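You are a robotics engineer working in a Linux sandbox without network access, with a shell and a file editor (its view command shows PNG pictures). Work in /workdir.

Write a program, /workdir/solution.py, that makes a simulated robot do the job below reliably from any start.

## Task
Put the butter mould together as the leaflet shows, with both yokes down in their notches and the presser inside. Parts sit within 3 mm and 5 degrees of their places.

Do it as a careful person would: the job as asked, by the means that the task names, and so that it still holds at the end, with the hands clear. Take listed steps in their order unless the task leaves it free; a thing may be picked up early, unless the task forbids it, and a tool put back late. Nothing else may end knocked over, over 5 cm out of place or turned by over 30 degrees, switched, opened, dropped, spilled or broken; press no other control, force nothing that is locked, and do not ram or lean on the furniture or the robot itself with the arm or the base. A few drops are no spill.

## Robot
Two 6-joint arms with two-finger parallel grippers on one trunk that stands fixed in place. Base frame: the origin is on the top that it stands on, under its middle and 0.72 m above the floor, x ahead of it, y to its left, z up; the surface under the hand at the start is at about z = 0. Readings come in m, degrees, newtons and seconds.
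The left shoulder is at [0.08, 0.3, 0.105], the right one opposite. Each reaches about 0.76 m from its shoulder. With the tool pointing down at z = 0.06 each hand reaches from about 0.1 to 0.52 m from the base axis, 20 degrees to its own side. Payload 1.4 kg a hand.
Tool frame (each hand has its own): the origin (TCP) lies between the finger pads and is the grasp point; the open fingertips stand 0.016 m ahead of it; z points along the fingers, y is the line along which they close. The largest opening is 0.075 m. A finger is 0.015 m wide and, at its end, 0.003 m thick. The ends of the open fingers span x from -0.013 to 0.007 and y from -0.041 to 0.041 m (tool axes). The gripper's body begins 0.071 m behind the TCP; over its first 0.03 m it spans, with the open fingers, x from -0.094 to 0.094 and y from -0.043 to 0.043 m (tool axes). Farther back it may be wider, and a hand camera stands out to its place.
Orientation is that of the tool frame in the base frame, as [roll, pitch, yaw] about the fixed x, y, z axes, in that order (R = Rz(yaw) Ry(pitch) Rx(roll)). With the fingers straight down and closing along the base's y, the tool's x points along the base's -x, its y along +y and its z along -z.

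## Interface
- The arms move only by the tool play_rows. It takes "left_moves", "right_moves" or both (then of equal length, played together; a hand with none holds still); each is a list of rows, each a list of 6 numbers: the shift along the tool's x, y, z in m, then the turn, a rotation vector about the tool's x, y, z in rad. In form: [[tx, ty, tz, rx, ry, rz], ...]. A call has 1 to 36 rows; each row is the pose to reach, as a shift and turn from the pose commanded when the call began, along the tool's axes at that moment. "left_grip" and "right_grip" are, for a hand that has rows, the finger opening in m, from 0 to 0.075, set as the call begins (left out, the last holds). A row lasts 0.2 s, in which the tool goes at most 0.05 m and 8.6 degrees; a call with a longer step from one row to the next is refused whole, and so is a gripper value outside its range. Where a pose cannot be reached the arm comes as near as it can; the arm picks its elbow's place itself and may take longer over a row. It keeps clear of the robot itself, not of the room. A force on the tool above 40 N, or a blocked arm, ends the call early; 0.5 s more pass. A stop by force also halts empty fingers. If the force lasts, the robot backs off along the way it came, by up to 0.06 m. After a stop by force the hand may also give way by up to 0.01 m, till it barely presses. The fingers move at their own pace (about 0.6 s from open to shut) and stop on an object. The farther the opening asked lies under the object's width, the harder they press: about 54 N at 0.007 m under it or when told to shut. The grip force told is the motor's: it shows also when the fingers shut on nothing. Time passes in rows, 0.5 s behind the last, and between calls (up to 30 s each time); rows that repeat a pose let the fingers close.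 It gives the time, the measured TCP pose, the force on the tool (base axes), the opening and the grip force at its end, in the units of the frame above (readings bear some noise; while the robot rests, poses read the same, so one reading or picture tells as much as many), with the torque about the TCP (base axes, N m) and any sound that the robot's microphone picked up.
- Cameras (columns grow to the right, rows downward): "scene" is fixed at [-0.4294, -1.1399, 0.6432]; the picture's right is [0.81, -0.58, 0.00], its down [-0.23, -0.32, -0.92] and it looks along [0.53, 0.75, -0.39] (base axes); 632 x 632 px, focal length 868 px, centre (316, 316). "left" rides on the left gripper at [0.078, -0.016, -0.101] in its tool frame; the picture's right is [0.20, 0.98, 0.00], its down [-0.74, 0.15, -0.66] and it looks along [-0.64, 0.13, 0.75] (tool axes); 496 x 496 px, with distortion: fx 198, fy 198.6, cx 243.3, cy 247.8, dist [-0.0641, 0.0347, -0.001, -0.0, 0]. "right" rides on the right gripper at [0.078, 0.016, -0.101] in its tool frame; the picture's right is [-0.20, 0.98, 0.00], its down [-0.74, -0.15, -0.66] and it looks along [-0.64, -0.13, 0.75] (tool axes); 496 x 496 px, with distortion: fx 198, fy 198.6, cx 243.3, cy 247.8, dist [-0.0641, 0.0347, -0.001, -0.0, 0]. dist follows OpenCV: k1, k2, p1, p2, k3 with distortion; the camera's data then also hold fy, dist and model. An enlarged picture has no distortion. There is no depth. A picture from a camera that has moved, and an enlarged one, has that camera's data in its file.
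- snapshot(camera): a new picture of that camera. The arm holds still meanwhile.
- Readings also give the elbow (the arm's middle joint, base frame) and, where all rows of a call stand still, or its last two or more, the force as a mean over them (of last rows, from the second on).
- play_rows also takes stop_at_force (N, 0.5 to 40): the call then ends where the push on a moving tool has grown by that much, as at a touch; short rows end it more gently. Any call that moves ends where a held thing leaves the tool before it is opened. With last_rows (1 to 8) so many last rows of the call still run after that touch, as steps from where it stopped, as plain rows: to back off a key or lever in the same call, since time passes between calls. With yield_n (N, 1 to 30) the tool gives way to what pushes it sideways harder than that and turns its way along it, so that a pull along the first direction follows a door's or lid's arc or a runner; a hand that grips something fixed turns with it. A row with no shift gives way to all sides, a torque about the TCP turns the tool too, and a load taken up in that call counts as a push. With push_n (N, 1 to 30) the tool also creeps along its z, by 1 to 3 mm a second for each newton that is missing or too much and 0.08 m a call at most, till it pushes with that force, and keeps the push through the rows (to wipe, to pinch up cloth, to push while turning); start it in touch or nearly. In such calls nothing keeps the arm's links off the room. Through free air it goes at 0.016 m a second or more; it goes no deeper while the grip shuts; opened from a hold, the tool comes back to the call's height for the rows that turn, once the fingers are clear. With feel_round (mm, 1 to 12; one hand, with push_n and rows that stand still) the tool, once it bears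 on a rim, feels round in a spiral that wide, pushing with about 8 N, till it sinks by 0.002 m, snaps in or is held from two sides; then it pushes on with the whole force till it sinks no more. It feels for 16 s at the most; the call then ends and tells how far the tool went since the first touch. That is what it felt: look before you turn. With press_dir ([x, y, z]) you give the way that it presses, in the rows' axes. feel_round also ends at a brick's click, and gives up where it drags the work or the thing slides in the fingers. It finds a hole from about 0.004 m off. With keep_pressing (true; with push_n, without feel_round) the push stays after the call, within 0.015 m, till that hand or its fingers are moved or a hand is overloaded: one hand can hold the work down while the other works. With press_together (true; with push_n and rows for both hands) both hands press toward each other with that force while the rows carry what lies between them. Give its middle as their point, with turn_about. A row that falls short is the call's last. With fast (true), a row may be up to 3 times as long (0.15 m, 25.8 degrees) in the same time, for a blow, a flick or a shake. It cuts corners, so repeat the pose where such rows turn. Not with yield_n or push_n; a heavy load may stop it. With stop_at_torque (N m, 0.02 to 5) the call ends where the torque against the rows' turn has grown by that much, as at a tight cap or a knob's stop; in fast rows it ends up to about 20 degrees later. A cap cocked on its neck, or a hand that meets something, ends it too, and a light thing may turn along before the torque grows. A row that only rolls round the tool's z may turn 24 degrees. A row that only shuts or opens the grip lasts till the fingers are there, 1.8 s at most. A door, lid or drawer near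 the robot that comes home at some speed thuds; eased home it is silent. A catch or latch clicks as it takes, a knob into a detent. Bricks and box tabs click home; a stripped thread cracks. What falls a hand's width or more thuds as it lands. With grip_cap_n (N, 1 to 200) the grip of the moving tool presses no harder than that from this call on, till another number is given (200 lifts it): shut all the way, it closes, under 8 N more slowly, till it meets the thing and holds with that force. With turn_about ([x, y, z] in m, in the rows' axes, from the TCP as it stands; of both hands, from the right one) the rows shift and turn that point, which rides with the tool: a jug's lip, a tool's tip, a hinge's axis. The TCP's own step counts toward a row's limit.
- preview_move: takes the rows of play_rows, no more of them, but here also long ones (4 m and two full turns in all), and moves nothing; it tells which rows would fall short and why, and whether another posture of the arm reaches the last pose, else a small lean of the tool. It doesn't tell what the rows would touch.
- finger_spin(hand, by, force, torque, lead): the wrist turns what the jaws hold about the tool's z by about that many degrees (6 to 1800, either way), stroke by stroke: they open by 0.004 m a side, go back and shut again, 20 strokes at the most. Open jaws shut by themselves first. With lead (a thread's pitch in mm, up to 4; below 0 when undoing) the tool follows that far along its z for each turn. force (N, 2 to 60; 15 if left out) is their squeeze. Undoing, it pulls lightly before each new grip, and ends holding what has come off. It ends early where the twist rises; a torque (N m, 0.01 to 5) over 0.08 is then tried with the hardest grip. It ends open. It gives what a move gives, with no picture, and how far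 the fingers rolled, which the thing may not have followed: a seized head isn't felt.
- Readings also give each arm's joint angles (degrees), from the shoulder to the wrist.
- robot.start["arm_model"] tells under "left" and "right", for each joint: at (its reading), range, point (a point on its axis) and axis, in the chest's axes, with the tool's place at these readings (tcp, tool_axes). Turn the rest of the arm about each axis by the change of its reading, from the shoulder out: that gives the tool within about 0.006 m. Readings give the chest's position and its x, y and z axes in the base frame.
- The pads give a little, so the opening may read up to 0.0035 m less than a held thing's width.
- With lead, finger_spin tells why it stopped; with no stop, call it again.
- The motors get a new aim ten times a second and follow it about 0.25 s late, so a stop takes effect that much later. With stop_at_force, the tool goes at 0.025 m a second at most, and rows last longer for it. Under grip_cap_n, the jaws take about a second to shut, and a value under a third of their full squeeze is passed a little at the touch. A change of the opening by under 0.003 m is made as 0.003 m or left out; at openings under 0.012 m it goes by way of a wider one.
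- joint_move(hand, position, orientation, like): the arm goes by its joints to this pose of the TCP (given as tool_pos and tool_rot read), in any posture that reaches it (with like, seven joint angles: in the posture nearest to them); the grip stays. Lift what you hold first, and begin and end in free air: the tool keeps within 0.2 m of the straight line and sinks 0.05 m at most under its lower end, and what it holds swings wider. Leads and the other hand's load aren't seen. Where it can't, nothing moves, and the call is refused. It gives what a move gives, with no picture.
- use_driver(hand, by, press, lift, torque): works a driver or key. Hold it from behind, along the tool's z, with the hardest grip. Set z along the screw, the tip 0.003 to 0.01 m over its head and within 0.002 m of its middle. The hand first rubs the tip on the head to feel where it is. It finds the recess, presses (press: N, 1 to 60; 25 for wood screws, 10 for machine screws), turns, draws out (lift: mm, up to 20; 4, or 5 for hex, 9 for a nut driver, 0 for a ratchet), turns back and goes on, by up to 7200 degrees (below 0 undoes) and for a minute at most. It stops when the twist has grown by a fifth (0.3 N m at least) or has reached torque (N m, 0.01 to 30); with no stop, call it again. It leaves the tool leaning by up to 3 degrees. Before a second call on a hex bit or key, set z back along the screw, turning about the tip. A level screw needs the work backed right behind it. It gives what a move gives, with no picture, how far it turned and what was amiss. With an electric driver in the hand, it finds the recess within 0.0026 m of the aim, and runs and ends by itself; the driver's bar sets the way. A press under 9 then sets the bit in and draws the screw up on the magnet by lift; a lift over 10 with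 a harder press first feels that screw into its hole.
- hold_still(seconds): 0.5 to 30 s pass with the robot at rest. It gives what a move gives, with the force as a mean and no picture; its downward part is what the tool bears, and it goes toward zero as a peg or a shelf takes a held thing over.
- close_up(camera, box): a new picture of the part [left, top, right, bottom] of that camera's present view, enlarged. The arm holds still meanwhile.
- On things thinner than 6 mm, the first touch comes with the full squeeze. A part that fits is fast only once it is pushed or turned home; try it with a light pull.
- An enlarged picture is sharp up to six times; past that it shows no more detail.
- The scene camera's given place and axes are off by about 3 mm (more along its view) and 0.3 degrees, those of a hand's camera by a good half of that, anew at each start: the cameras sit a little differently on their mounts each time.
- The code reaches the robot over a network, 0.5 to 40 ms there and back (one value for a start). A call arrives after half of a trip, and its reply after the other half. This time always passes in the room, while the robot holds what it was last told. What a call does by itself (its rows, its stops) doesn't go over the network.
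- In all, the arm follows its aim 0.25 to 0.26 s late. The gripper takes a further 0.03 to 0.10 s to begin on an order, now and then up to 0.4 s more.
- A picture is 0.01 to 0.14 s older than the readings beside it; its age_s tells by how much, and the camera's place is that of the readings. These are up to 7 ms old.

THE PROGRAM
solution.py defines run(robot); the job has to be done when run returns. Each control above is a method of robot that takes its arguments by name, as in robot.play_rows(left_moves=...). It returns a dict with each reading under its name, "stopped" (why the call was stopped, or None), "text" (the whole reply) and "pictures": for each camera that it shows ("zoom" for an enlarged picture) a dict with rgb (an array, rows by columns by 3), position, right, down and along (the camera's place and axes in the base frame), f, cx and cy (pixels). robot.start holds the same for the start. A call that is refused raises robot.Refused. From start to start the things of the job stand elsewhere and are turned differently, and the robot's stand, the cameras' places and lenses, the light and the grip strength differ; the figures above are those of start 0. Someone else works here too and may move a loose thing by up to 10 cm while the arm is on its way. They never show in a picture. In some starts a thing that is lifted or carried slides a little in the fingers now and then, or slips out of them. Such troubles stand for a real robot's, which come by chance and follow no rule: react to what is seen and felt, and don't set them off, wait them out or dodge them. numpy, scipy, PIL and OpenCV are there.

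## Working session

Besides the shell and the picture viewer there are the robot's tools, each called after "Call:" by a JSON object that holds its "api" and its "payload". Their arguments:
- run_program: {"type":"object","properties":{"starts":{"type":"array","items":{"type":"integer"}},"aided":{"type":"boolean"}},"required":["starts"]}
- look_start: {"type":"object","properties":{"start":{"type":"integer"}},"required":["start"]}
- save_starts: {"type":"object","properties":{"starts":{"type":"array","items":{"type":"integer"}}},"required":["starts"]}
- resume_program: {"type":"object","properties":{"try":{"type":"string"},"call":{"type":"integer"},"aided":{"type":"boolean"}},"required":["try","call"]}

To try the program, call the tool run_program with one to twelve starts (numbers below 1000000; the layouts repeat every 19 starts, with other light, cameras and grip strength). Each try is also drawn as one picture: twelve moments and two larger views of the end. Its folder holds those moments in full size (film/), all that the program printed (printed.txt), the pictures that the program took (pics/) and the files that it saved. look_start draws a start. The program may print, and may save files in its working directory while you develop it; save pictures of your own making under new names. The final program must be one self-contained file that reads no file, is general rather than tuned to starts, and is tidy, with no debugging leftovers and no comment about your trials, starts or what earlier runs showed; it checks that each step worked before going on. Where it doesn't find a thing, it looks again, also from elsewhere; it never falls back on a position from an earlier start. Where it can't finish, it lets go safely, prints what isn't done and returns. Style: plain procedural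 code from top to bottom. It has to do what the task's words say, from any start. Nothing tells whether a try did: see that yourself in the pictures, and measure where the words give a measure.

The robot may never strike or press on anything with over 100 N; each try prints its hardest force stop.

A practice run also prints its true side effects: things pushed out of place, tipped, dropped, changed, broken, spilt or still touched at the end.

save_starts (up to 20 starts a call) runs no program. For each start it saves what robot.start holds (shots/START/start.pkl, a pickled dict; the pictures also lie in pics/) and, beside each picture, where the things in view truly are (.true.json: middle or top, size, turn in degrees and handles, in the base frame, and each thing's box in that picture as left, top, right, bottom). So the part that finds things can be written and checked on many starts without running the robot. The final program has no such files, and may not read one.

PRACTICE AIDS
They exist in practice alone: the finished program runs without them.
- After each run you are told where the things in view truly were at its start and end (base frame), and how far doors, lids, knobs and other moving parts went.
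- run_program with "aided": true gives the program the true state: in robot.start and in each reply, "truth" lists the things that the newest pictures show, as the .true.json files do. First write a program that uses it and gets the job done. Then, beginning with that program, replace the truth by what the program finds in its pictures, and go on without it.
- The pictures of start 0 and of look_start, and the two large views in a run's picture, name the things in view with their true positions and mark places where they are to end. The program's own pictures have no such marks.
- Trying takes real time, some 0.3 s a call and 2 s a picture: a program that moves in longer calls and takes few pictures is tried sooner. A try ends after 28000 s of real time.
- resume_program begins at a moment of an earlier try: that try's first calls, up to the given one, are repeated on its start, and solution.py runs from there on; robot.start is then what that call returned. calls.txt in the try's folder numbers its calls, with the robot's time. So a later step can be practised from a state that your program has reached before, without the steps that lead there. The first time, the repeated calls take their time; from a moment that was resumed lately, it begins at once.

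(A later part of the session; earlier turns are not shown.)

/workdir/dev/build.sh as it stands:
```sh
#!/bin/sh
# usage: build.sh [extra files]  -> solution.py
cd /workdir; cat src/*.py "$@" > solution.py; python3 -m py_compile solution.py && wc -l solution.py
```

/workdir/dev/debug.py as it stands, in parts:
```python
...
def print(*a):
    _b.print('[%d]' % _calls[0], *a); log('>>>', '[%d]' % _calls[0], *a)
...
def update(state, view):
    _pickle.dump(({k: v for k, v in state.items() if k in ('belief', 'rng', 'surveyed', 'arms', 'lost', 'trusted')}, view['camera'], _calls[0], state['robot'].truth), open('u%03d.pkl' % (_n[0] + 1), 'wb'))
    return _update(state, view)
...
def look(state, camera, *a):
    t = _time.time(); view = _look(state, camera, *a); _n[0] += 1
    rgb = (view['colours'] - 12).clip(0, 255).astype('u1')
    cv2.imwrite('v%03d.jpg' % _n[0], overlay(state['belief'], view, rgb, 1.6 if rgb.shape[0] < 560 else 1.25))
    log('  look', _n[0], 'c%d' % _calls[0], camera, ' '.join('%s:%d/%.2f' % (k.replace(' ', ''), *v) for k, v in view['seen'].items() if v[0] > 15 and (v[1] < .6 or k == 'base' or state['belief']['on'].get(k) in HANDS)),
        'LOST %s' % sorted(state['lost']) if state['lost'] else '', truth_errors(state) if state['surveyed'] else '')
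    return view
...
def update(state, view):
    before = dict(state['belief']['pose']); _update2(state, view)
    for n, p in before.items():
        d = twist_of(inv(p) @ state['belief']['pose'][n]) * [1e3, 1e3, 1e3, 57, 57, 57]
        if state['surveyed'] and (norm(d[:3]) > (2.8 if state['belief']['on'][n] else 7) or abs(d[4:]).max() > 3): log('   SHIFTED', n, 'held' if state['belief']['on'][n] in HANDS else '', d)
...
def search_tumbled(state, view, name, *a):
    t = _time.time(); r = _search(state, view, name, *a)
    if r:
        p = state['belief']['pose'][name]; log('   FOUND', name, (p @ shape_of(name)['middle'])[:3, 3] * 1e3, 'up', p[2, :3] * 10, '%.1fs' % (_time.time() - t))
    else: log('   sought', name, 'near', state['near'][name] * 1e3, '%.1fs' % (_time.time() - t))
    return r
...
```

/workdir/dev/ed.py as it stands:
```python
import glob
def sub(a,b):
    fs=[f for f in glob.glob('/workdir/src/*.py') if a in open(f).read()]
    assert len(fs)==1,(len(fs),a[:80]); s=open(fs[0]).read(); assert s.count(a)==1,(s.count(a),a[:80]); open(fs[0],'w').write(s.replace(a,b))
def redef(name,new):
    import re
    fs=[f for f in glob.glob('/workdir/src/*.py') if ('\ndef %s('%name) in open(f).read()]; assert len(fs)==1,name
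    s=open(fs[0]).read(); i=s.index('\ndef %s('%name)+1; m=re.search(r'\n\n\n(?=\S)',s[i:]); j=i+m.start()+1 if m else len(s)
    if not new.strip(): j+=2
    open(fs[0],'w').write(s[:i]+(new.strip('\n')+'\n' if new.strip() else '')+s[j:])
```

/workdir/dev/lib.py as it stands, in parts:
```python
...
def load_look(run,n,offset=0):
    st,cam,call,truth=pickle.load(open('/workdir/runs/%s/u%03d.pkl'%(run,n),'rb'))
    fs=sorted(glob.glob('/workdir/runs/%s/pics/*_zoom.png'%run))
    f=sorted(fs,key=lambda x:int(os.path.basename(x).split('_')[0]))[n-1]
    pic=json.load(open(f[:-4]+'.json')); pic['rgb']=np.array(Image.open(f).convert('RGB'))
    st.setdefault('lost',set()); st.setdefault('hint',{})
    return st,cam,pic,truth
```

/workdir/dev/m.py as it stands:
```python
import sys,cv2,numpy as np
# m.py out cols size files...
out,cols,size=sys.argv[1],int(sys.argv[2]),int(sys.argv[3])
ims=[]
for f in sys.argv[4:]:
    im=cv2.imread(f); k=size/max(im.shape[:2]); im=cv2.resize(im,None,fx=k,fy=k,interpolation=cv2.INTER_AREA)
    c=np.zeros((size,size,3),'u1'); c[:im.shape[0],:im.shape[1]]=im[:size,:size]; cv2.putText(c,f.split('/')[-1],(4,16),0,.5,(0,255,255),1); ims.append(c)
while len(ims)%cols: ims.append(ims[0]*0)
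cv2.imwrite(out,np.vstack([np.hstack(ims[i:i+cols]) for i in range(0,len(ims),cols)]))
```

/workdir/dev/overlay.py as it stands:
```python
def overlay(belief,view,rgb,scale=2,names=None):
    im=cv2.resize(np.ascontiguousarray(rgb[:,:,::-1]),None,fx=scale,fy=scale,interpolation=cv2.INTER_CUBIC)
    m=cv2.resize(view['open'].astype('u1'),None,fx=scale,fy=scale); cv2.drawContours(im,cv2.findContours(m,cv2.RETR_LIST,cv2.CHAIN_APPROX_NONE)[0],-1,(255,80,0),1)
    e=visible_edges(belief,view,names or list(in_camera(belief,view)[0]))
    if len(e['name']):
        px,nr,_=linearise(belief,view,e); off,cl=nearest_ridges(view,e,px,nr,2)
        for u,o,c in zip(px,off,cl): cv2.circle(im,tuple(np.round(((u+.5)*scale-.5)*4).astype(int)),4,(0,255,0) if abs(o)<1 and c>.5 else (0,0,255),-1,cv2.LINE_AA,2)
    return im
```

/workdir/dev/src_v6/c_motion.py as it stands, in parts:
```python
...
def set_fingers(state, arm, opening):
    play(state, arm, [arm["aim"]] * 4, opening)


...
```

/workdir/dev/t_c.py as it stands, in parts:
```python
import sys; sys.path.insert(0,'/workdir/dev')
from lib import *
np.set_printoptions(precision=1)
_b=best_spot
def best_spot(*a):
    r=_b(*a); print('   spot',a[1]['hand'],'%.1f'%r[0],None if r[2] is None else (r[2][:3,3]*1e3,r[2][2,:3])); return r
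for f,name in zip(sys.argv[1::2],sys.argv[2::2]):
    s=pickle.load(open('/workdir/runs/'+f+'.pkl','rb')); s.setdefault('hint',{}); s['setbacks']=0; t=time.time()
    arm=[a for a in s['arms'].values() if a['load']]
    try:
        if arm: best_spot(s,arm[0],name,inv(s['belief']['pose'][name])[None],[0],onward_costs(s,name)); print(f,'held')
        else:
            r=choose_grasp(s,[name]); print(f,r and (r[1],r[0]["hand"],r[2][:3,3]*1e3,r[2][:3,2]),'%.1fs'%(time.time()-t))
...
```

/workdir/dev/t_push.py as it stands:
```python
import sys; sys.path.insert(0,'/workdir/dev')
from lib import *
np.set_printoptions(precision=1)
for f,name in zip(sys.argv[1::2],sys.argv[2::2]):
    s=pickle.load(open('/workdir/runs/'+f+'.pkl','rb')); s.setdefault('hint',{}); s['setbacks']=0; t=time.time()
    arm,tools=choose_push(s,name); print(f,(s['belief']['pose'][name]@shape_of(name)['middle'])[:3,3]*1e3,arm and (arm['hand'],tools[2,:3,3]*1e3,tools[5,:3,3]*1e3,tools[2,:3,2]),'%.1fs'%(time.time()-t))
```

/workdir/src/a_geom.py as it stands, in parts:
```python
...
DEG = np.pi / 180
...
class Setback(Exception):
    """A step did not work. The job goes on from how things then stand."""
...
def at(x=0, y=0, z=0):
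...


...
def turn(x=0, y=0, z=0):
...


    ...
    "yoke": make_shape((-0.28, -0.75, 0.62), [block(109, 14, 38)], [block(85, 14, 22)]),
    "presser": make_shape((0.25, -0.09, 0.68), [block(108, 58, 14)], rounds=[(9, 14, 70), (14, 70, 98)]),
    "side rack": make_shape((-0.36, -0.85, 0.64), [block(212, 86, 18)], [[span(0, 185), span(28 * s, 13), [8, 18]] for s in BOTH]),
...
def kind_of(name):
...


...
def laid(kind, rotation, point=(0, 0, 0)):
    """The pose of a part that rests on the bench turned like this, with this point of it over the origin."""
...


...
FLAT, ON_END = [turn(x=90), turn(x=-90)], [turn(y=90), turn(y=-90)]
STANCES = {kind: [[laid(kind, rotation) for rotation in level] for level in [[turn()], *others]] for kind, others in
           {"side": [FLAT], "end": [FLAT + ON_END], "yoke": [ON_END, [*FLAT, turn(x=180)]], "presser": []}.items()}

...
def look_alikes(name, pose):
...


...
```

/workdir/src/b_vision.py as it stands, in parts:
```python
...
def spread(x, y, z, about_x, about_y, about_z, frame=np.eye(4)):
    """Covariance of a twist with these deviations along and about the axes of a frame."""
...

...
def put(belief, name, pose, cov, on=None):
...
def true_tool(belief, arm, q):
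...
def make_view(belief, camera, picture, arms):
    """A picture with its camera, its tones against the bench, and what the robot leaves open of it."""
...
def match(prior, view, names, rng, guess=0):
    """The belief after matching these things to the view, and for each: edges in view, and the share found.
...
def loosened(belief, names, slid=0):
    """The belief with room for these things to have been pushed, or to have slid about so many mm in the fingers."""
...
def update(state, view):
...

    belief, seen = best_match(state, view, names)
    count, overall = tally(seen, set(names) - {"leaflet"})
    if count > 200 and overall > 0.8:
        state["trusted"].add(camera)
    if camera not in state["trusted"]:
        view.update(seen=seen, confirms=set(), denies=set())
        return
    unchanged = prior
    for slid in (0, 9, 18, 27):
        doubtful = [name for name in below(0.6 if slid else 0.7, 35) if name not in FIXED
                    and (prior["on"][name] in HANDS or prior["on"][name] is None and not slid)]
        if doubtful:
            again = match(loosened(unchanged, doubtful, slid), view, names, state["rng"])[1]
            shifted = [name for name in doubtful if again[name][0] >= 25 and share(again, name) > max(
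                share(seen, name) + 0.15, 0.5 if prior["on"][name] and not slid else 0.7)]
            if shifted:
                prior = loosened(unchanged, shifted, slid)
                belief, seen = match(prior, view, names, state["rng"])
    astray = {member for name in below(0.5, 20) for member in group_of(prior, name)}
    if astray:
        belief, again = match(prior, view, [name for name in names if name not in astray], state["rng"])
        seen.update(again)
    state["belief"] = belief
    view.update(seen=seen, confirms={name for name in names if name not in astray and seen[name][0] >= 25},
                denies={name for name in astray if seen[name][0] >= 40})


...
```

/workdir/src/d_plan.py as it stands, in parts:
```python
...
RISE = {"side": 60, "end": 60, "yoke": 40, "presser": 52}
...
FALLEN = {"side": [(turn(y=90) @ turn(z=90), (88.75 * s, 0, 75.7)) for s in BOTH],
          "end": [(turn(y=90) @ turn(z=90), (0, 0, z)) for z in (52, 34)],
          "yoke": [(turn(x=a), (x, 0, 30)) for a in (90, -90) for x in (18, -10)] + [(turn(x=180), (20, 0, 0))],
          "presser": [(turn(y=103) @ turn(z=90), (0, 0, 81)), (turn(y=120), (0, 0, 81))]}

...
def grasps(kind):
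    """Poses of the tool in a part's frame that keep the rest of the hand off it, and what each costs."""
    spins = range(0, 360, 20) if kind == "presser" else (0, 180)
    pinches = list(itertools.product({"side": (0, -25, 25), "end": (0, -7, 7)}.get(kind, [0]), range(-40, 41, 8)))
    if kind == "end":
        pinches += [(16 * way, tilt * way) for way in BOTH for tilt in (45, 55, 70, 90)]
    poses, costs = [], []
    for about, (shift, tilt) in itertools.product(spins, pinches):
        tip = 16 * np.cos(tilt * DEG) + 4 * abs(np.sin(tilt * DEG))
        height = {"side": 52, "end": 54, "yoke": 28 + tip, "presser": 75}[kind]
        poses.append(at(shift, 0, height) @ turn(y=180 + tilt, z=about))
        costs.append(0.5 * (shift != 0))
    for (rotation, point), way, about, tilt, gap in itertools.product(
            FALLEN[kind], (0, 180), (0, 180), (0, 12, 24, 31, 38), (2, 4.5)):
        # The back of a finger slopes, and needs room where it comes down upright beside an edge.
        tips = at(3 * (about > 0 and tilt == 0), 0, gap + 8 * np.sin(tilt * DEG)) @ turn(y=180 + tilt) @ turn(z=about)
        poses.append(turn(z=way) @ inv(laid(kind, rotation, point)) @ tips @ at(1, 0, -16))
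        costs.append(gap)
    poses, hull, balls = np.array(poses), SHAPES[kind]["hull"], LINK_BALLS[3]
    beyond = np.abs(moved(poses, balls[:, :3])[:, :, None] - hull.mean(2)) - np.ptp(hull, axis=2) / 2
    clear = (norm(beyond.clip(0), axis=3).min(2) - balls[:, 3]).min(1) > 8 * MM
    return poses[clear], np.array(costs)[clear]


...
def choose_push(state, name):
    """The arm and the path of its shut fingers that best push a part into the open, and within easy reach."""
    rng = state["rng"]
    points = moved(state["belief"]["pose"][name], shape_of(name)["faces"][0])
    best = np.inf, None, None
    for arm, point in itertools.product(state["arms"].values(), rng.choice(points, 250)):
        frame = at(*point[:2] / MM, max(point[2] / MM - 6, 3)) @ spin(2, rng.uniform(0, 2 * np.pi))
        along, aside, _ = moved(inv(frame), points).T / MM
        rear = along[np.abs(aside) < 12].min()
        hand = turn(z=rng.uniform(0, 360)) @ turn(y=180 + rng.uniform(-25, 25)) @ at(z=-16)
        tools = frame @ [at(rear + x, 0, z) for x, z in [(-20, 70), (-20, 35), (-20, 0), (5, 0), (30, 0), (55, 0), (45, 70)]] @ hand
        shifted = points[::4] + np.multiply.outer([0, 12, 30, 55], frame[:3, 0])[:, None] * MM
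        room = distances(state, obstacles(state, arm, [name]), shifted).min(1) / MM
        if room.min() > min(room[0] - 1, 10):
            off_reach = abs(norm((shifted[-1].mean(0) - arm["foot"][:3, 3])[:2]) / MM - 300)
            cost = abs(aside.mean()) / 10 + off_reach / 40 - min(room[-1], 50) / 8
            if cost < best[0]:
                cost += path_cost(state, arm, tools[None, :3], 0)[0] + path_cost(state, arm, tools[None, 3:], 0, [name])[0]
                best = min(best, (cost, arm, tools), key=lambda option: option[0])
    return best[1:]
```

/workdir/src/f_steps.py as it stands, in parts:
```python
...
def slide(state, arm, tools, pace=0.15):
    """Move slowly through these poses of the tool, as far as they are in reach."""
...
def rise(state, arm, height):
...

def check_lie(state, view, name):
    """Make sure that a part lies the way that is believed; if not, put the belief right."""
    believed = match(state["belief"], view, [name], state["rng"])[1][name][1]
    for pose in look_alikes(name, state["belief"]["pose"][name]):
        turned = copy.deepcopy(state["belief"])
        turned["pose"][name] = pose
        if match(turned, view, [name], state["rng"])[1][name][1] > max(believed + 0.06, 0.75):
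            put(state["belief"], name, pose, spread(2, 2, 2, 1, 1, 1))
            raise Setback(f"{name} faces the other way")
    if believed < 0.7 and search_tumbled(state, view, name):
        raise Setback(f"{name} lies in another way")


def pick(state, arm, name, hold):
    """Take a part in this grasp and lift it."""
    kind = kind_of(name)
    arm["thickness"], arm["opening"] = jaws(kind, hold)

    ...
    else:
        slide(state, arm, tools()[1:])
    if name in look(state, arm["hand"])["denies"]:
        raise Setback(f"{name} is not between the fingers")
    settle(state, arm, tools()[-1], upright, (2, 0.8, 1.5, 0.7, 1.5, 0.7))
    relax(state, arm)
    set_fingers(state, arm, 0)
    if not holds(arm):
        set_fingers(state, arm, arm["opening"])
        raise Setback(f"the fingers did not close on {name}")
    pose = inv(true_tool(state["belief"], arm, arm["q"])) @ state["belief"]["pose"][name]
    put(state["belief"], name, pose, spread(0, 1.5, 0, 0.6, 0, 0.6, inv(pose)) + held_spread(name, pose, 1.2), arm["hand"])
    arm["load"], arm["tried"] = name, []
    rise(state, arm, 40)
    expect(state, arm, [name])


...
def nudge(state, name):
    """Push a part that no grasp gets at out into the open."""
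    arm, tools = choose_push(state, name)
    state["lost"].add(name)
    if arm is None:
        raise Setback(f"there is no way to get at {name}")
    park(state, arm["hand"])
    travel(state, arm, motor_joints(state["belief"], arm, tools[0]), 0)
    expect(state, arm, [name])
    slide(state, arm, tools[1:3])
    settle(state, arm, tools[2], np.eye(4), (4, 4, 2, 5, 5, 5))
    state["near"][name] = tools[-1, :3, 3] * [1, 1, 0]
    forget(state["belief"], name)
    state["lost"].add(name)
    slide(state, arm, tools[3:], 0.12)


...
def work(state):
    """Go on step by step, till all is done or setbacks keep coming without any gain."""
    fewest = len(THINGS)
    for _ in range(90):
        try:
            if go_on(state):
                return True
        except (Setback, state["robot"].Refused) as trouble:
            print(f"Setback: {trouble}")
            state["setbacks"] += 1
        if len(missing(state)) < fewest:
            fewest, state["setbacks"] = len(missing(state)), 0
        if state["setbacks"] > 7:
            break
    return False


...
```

View /workdir/runs/030_start65/v008.jpg

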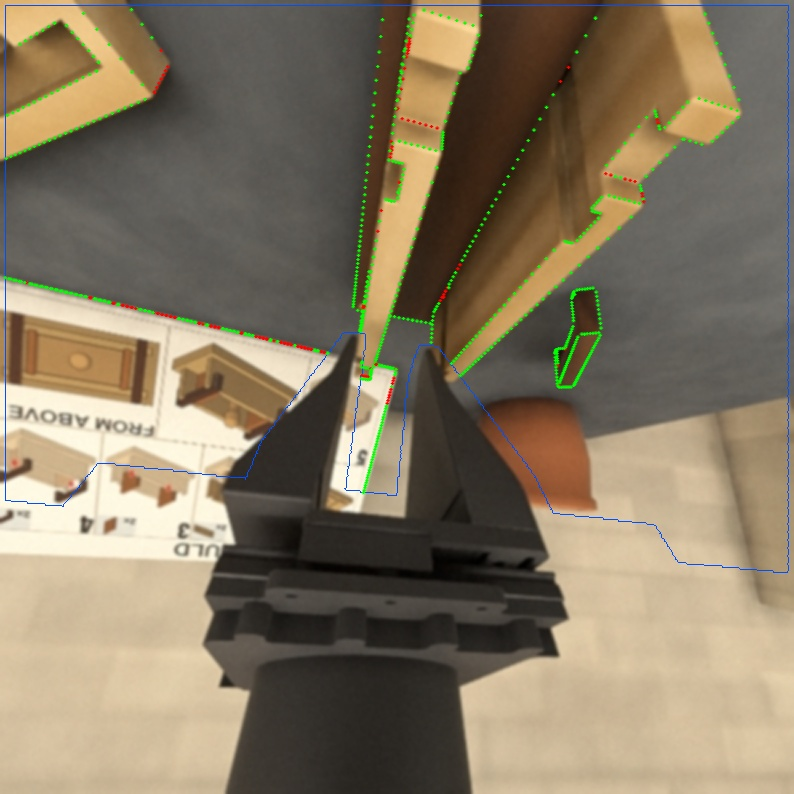

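```bash
cd /workdir; python3 - <<'E'
import sys; sys.path.insert(0,'/workdir/dev')
from ed import *
redef('check_lie','''
def check_lie(state, view, name):
    """Make sure that a part lies the way that is believed; if not, put the belief right."""
    def support(pose):
        trial = copy.deepcopy(state["belief"])
        trial["pose"][name] = pose
        return match(trial, view, [name], state["rng"])[1][name]

    count, share = support(state["belief"]["pose"][name])
    for pose in look_alikes(name, state["belief"]["pose"][name]):
        rival_count, rival_share = support(pose)
        if rival_share > 0.75 and rival_count * (rival_share - 0.6) > count * (share - 0.6) + 12:
            put(state["belief"], name, pose, spread(2, 2, 2, 1, 1, 1))
            raise Setback(f"{name} faces the other way")
    if share < 0.6 and search_tumbled(state, view, name):
        raise Setback(f"{name} lies in another way")
''')
sub('''    unchanged = prior
''','''    unchanged, guess = prior, belief["offset"][camera] - prior["offset"][camera]
''')
sub('''again = match(loosened(unchanged, doubtful, slid), view, names, state["rng"])[1]''','''again = match(loosened(unchanged, doubtful, slid), view, names, state["rng"], guess)[1]''')
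sub('''belief, seen = match(prior, view, names, state["rng"])''','''belief, seen = match(prior, view, names, state["rng"], guess)''')
sub('''if name not in astray], state["rng"])''','''if name not in astray], state["rng"], guess)''')
sub('rounds=[(9, 14, 70), (14, 70, 98)]','rounds=[(9, 14, 74), (14, 76, 92)]')
sub('''STANCES = {kind: [[laid(kind, rotation) for rotation in level] for level in [[turn()], *others]] for kind, others in
           {"side": [FLAT], "end": [FLAT + ON_END], "yoke": [ON_END, [*FLAT, turn(x=180)]], "presser": []}.items()}''',
'''ON_KNOB = [turn(x=102), turn(x=-102), turn(y=118.5), turn(y=-118.5)]
STANCES = {kind: [[laid(kind, rotation) for rotation in level] for level in [[turn()], *others]] for kind, others in
           {"side": [FLAT], "end": [FLAT + ON_END], "yoke": [ON_END, [*FLAT, turn(x=180)]], "presser": [ON_KNOB]}.items()}''')
sub('''[(turn(y=103) @ turn(z=90), (0, 0, 81)), (turn(y=120), (0, 0, 81))]''','''[(turn(y=102) @ turn(z=90), (0, 0, 81)), (turn(y=118.5), (0, 0, 81))]''')
sub('''    set_fingers(state, arm, arm["opening"])
    rise(state, arm, RISE[kind_of(name)])
''','''    set_fingers(state, arm, arm["opening"])
    if seat is None:
        tool = true_tool(belief, arm, arm["q"])
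        slide(state, arm, [tool @ at(z=-back) for back in (10, 20, 35)], 0.2)
    rise(state, arm, RISE[kind_of(name)] if seat is not None else 30)
''')
sub("for _ in range(90):","for _ in range(140):")
sub("rng.choice(points, 250)","rng.choice(points, 600)")
sub("rng.uniform(-25, 25))","rng.normal() * 25)")
sub('''    arm, tools = choose_push(state, name)
    state["lost"].add(name)
    if arm is None:
''','''    arm, tools = choose_push(state, name)
    if arm is None:
        state["lost"].add(name)
''')
E
cat > dev/t_upd.py <<'E'
import sys; sys.path.insert(0,'/workdir/dev')
from lib import *
run=sys.argv[1]
for n in map(int,sys.argv[2:]):
    for seed in range(3):
        st,cam,pic,truth=load_look(run,n)
        if seed: st['rng']=np.random.default_rng(seed)
        view=make_view(st['belief'],cam,pic,st['arms']); update(st,view)
        print(n,cam,sorted(st['trusted']),' '.join('%s:%d/%.2f'%(k.replace(' ',''),*v) for k,v in view['seen'].items() if v[0]>15),view['denies'])
E
python3 dev/t_upd.py 030_start62 3 4; python3 dev/t_c.py 030_start63/st616 presser 030_start63/st668 presser 030_start63/st791 presser 026_start42/st294 presser 030_start63/st596 presser;  python3 dev/t_push.py 030_start68/st203 "end 2"
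```

```text
3 left ['left', 'scene'] base:543/0.95 siderack:227/0.73 side1:252/0.96 side2:250/0.91 endrack:29/0.97 end1:24/0.92 presser:76/0.99 leaflet:166/0.01 {'leaflet'}
3 left ['left', 'scene'] base:543/0.95 siderack:187/0.70 side1:252/0.96 side2:250/0.92 endrack:29/0.97 end1:24/0.92 presser:76/0.99 leaflet:165/0.01 {'leaflet'}
3 left ['left', 'scene'] base:543/0.95 siderack:184/0.69 side1:252/0.96 side2:250/0.92 endrack:29/0.97 end1:24/0.92 presser:76/0.99 leaflet:166/0.01 {'leaflet'}
4 left ['left', 'scene'] base:312/0.24 siderack:218/0.19 side1:284/0.25 side2:330/0.17 endrack:52/0.00 leaflet:219/0.24 {'side 1', 'side rack', 'side 2', 'leaflet', 'end rack', 'base'}
4 left ['left', 'scene'] base:324/0.23 siderack:180/0.28 side1:367/0.29 side2:326/0.17 endrack:37/0.00 leaflet:212/0.30 {'side 1', 'side rack', 'side 2', 'leaflet', 'base'}
4 left ['left', 'scene'] base:324/0.26 siderack:174/0.30 side1:367/0.28 side2:329/0.17 endrack:37/0.00 leaflet:214/0.29 {'side 1', 'side rack', 'side 2', 'leaflet', 'base'}
030_start63/st616 None 0.4s
030_start63/st668 None 0.4s
030_start63/st791 ('presser', 'right', array([-0. ,  4.2, 79.1]), array([ 0. , -1. ,  0.2])) 0.8s
026_start42/st294 None 0.4s
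030_start63/st596 ('presser', 'right', array([ 0.,  0., 75.]), array([ 0. , -0.3, -1. ])) 0.4s
030_start68/st203 [ 130.7 -308.1    5. ] ('right', array([ 159. , -245.6,   15.9]), array([ 164.7, -320.4,   15.9]), array([-0.4, -0.5, -0.8])) 1.3s
```

```bash
cd /workdir; cat dev/t_g.py; python3 dev/m.py dev/a.png 3 520 runs/030_start62/v00{1,2,3}.jpg runs/030_start62/v01{7,8}.jpg runs/030_start63/v19{0,1}.jpg; for d in runs/028* runs/030*; do echo $d $(sed -n '1,/TAKE/p' $d/log.txt | grep -o "leaflet:[0-9/.]*" | tr '\n' ' '); done
```

```text
import sys; sys.path.insert(0,'/workdir/dev')
from lib import *
np.set_printoptions(precision=1)
def why(f,name):
    s=pickle.load(open('/workdir/runs/'+f+'.pkl','rb')); kind=kind_of(name)
    holds,own=grasps(kind); P=s['belief']['pose'][name]; print(f,name,len(holds),(P@shape_of(name)['middle'])[:3,3]*1e3,P[2,:3])
    on=onward_costs(s,name)
    for h,arm in s['arms'].items():
        tools=P@holds; u=tools[:,2,2]<-.3
        q,rc=reach_cost(s,arm,approach(kind,tools[u]))
        gaps=[clearance(s,arm,q[i],jaws(kind,holds[u][i])[1],but=[name]).min()*1e3 for i in np.flatnonzero(np.isfinite(rc))]
        t=taking_cost(s,arm,name,P,holds)
        print(' ',h,'usable',u.sum(),'reach',np.isfinite(rc).sum(),'gaps',np.sort(gaps)[::-1][:12],'take',np.isfinite(t).sum(),'onward',np.isfinite(on[h]).sum(),'spot',best_spot(s,arm,name,holds,t+own,on)[:2])
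if __name__=='__main__':
    for a,b in zip(sys.argv[1::2],sys.argv[2::2]): why(a,b)
runs/028_start40 leaflet:162/0.30 leaflet:107/0.26 leaflet:59/0.00 leaflet:119/0.21 leaflet:114/0.27 leaflet:65/0.14
runs/028_start42 leaflet:67/0.01 leaflet:68/0.04 leaflet:74/0.18 leaflet:56/0.00
runs/028_start51 leaflet:134/0.58 leaflet:72/0.39 leaflet:122/0.36 leaflet:109/0.36
runs/028_start52 leaflet:187/0.57
runs/028_start53
runs/028_start54 leaflet:139/0.36 leaflet:73/0.01 leaflet:139/0.31 leaflet:65/0.32
runs/028_start55 leaflet:93/0.52 leaflet:74/0.03 leaflet:60/0.02 leaflet:64/0.09 leaflet:64/0.00 leaflet:106/0.46 leaflet:134/0.30 leaflet:175/0.30 leaflet:180/0.22
runs/028_start56 leaflet:110/0.41 leaflet:76/0.47
runs/028_start57
runs/028_start58
runs/028_start59
runs/028_start60 leaflet:97/0.47 leaflet:55/0.24
runs/030_start61
runs/030_start62 leaflet:168/0.00 leaflet:219/0.24 leaflet:140/0.07 leaflet:118/0.20 leaflet:187/0.24 leaflet:47/0.04 leaflet:50/0.20 leaflet:79/0.11 leaflet:66/0.09 leaflet:79/0.08 leaflet:71/0.21 leaflet:79/0.44
runs/030_start63 leaflet:91/0.32 leaflet:60/0.02 leaflet:74/0.15 leaflet:86/0.22
runs/030_start64
runs/030_start65
runs/030_start66 leaflet:155/0.38 leaflet:106/0.49
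runs/030_start67 leaflet:83/0.30 leaflet:188/0.31 leaflet:139/0.48
runs/030_start68
```

View /workdir/dev/a.png

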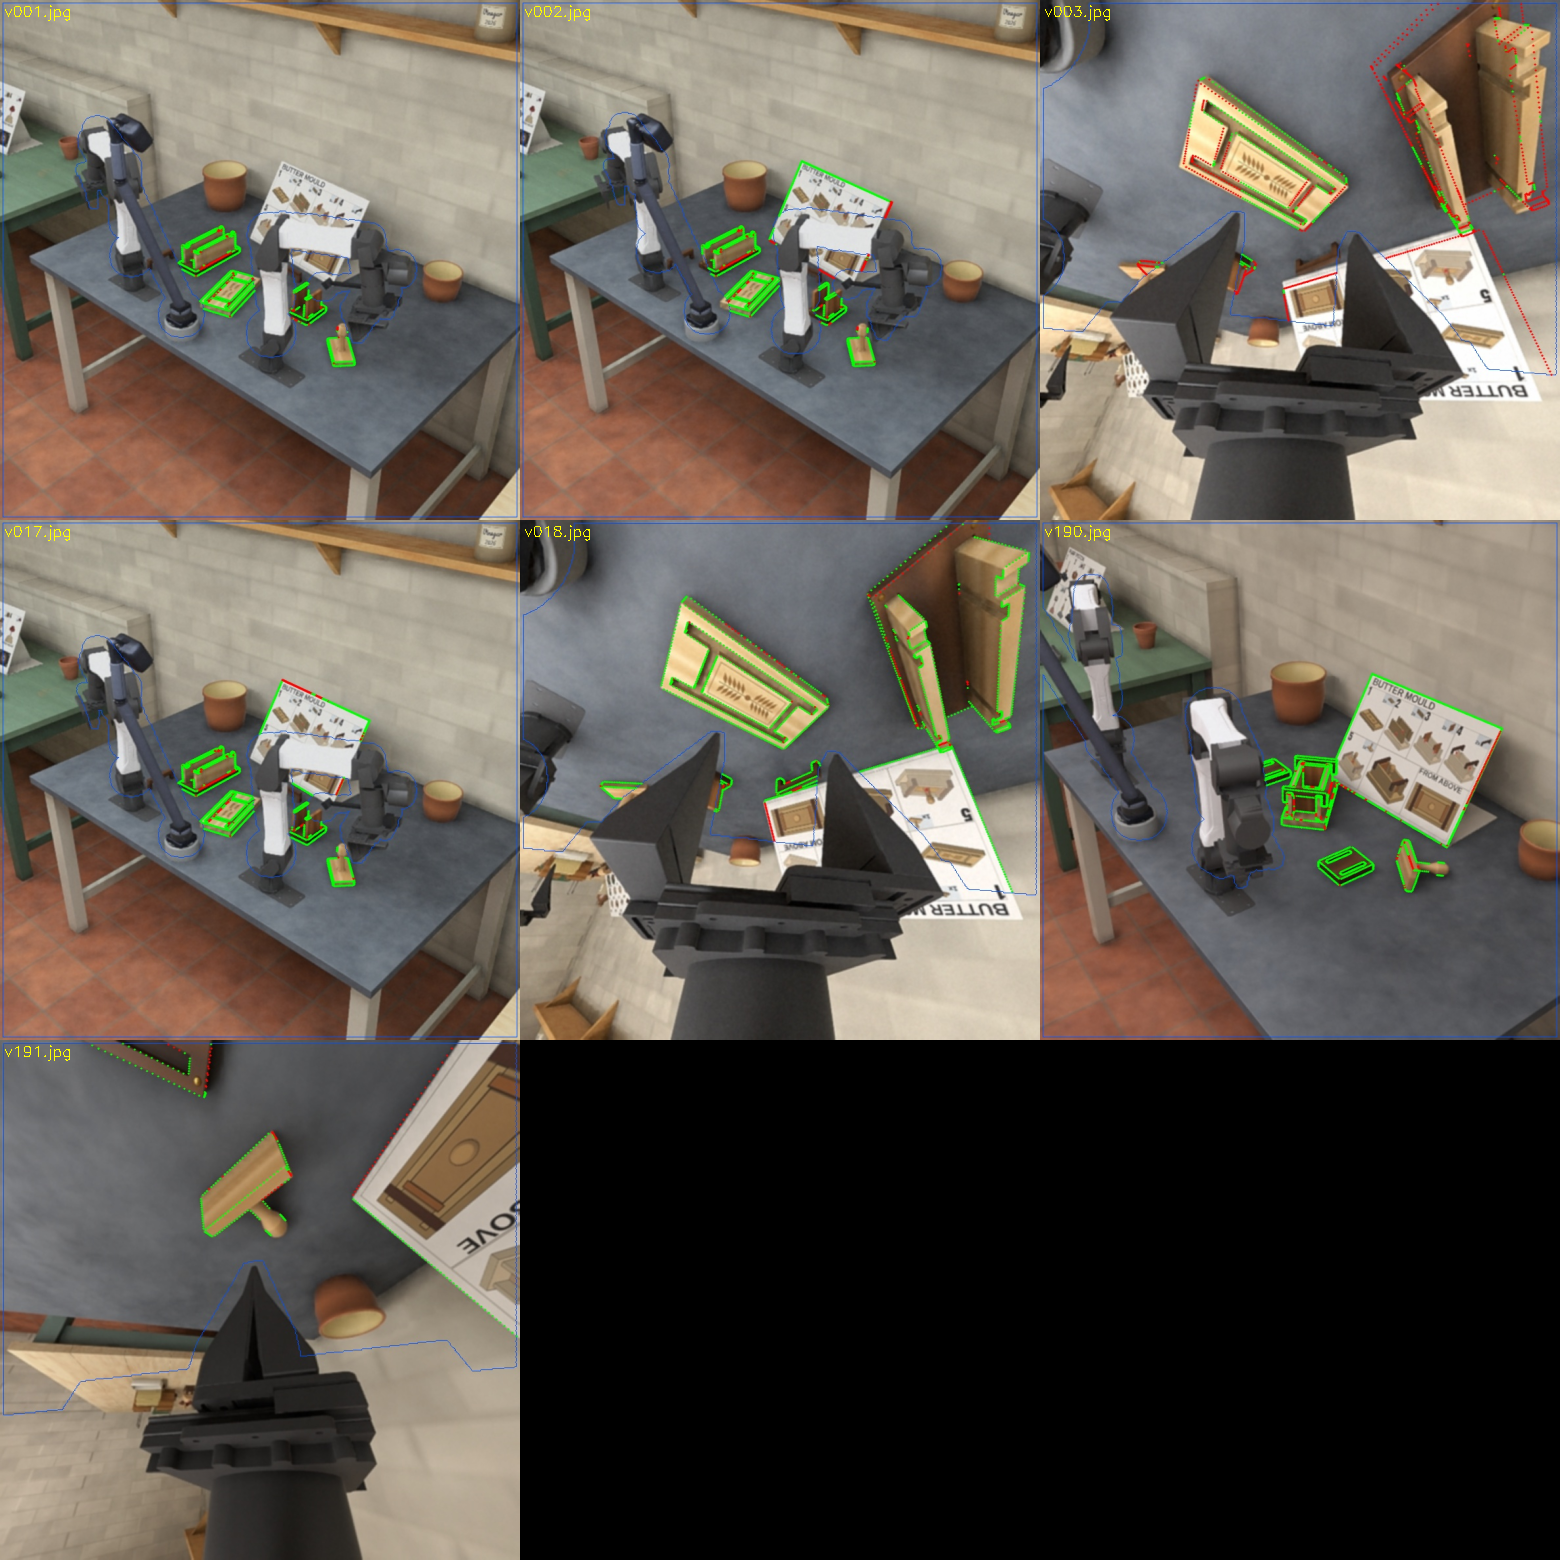

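```bash
cd /workdir; python3 - <<'E'
import sys; sys.path.insert(0,'/workdir/dev')
from ed import *
sub('''    for (rotation, point), way, about, tilt, gap in itertools.product(
            FALLEN[kind], (0, 180), (0, 180), (0, 12, 24, 31, 38), (2, 4.5)):''','''    tilts = (0, 12, 24, 31, 38) if kind == "side" else (-30, -15, 0, 12, 24, 31, 38)
    for (rotation, point), way, about, tilt, gap in itertools.product(FALLEN[kind], (0, 180), (0, 180), tilts, (2, 4.5)):''')
sub("gap + 8 * np.sin(tilt * DEG))","gap + 8 * abs(np.sin(tilt * DEG)))")
E
python3 dev/t_c.py 030_start63/st616 presser 030_start63/st668 presser 030_start63/st791 presser 026_start42/st294 presser; python3 dev/t_g.py 030_start63/st616 presser 026_start42/st294 presser
```

```text
030_start63/st616 ('presser', 'right', array([-0. ,  4.6, 74.8]), array([ 0. , -0.9,  0.5])) 0.8s
030_start63/st668 ('presser', 'right', array([-0. ,  3.9, 71.1]), array([ 0. , -0.7,  0.7])) 0.8s
030_start63/st791 ('presser', 'right', array([-0. ,  4.6, 74.8]), array([ 0. , -0.9,  0.5])) 0.8s
026_start42/st294 None 0.4s
030_start63/st616 presser 280 [ 446.2 -536.    22.2] [ 0.   1.  -0.2]
  left usable 37 reach 0 gaps [] take 0 onward 6 spot (inf, None)
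  right usable 37 reach 4 gaps [3.4 2.9 0.9 0.4] take 4 onward 148 spot (np.float64(25.555508141408332), 201)
026_start42/st294 presser 280 [ 371.2 -273.    20.9] [-0.1  0.9 -0.4]
  left usable 27 reach 2 gaps [-45.5 -46.4] take 0 onward 22 spot (inf, None)
  right usable 27 reach 19 gaps [ -8.9 -12.3 -12.5 -13.4 -14.7 -14.9 -15.8 -17.6 -19.5 -20.  -21.9 -26.1] take 0 onward 150 spot (inf, None)
```

```bash
cd /workdir; echo "('end','yoke','presser')" > dev/dropkinds; rm -rf runs/01[0-9]*/pics runs/02[0-5]*/pics; dev/build.sh dev/debug.py dev/x_drops.py
```

```text
2232 solution.py
```

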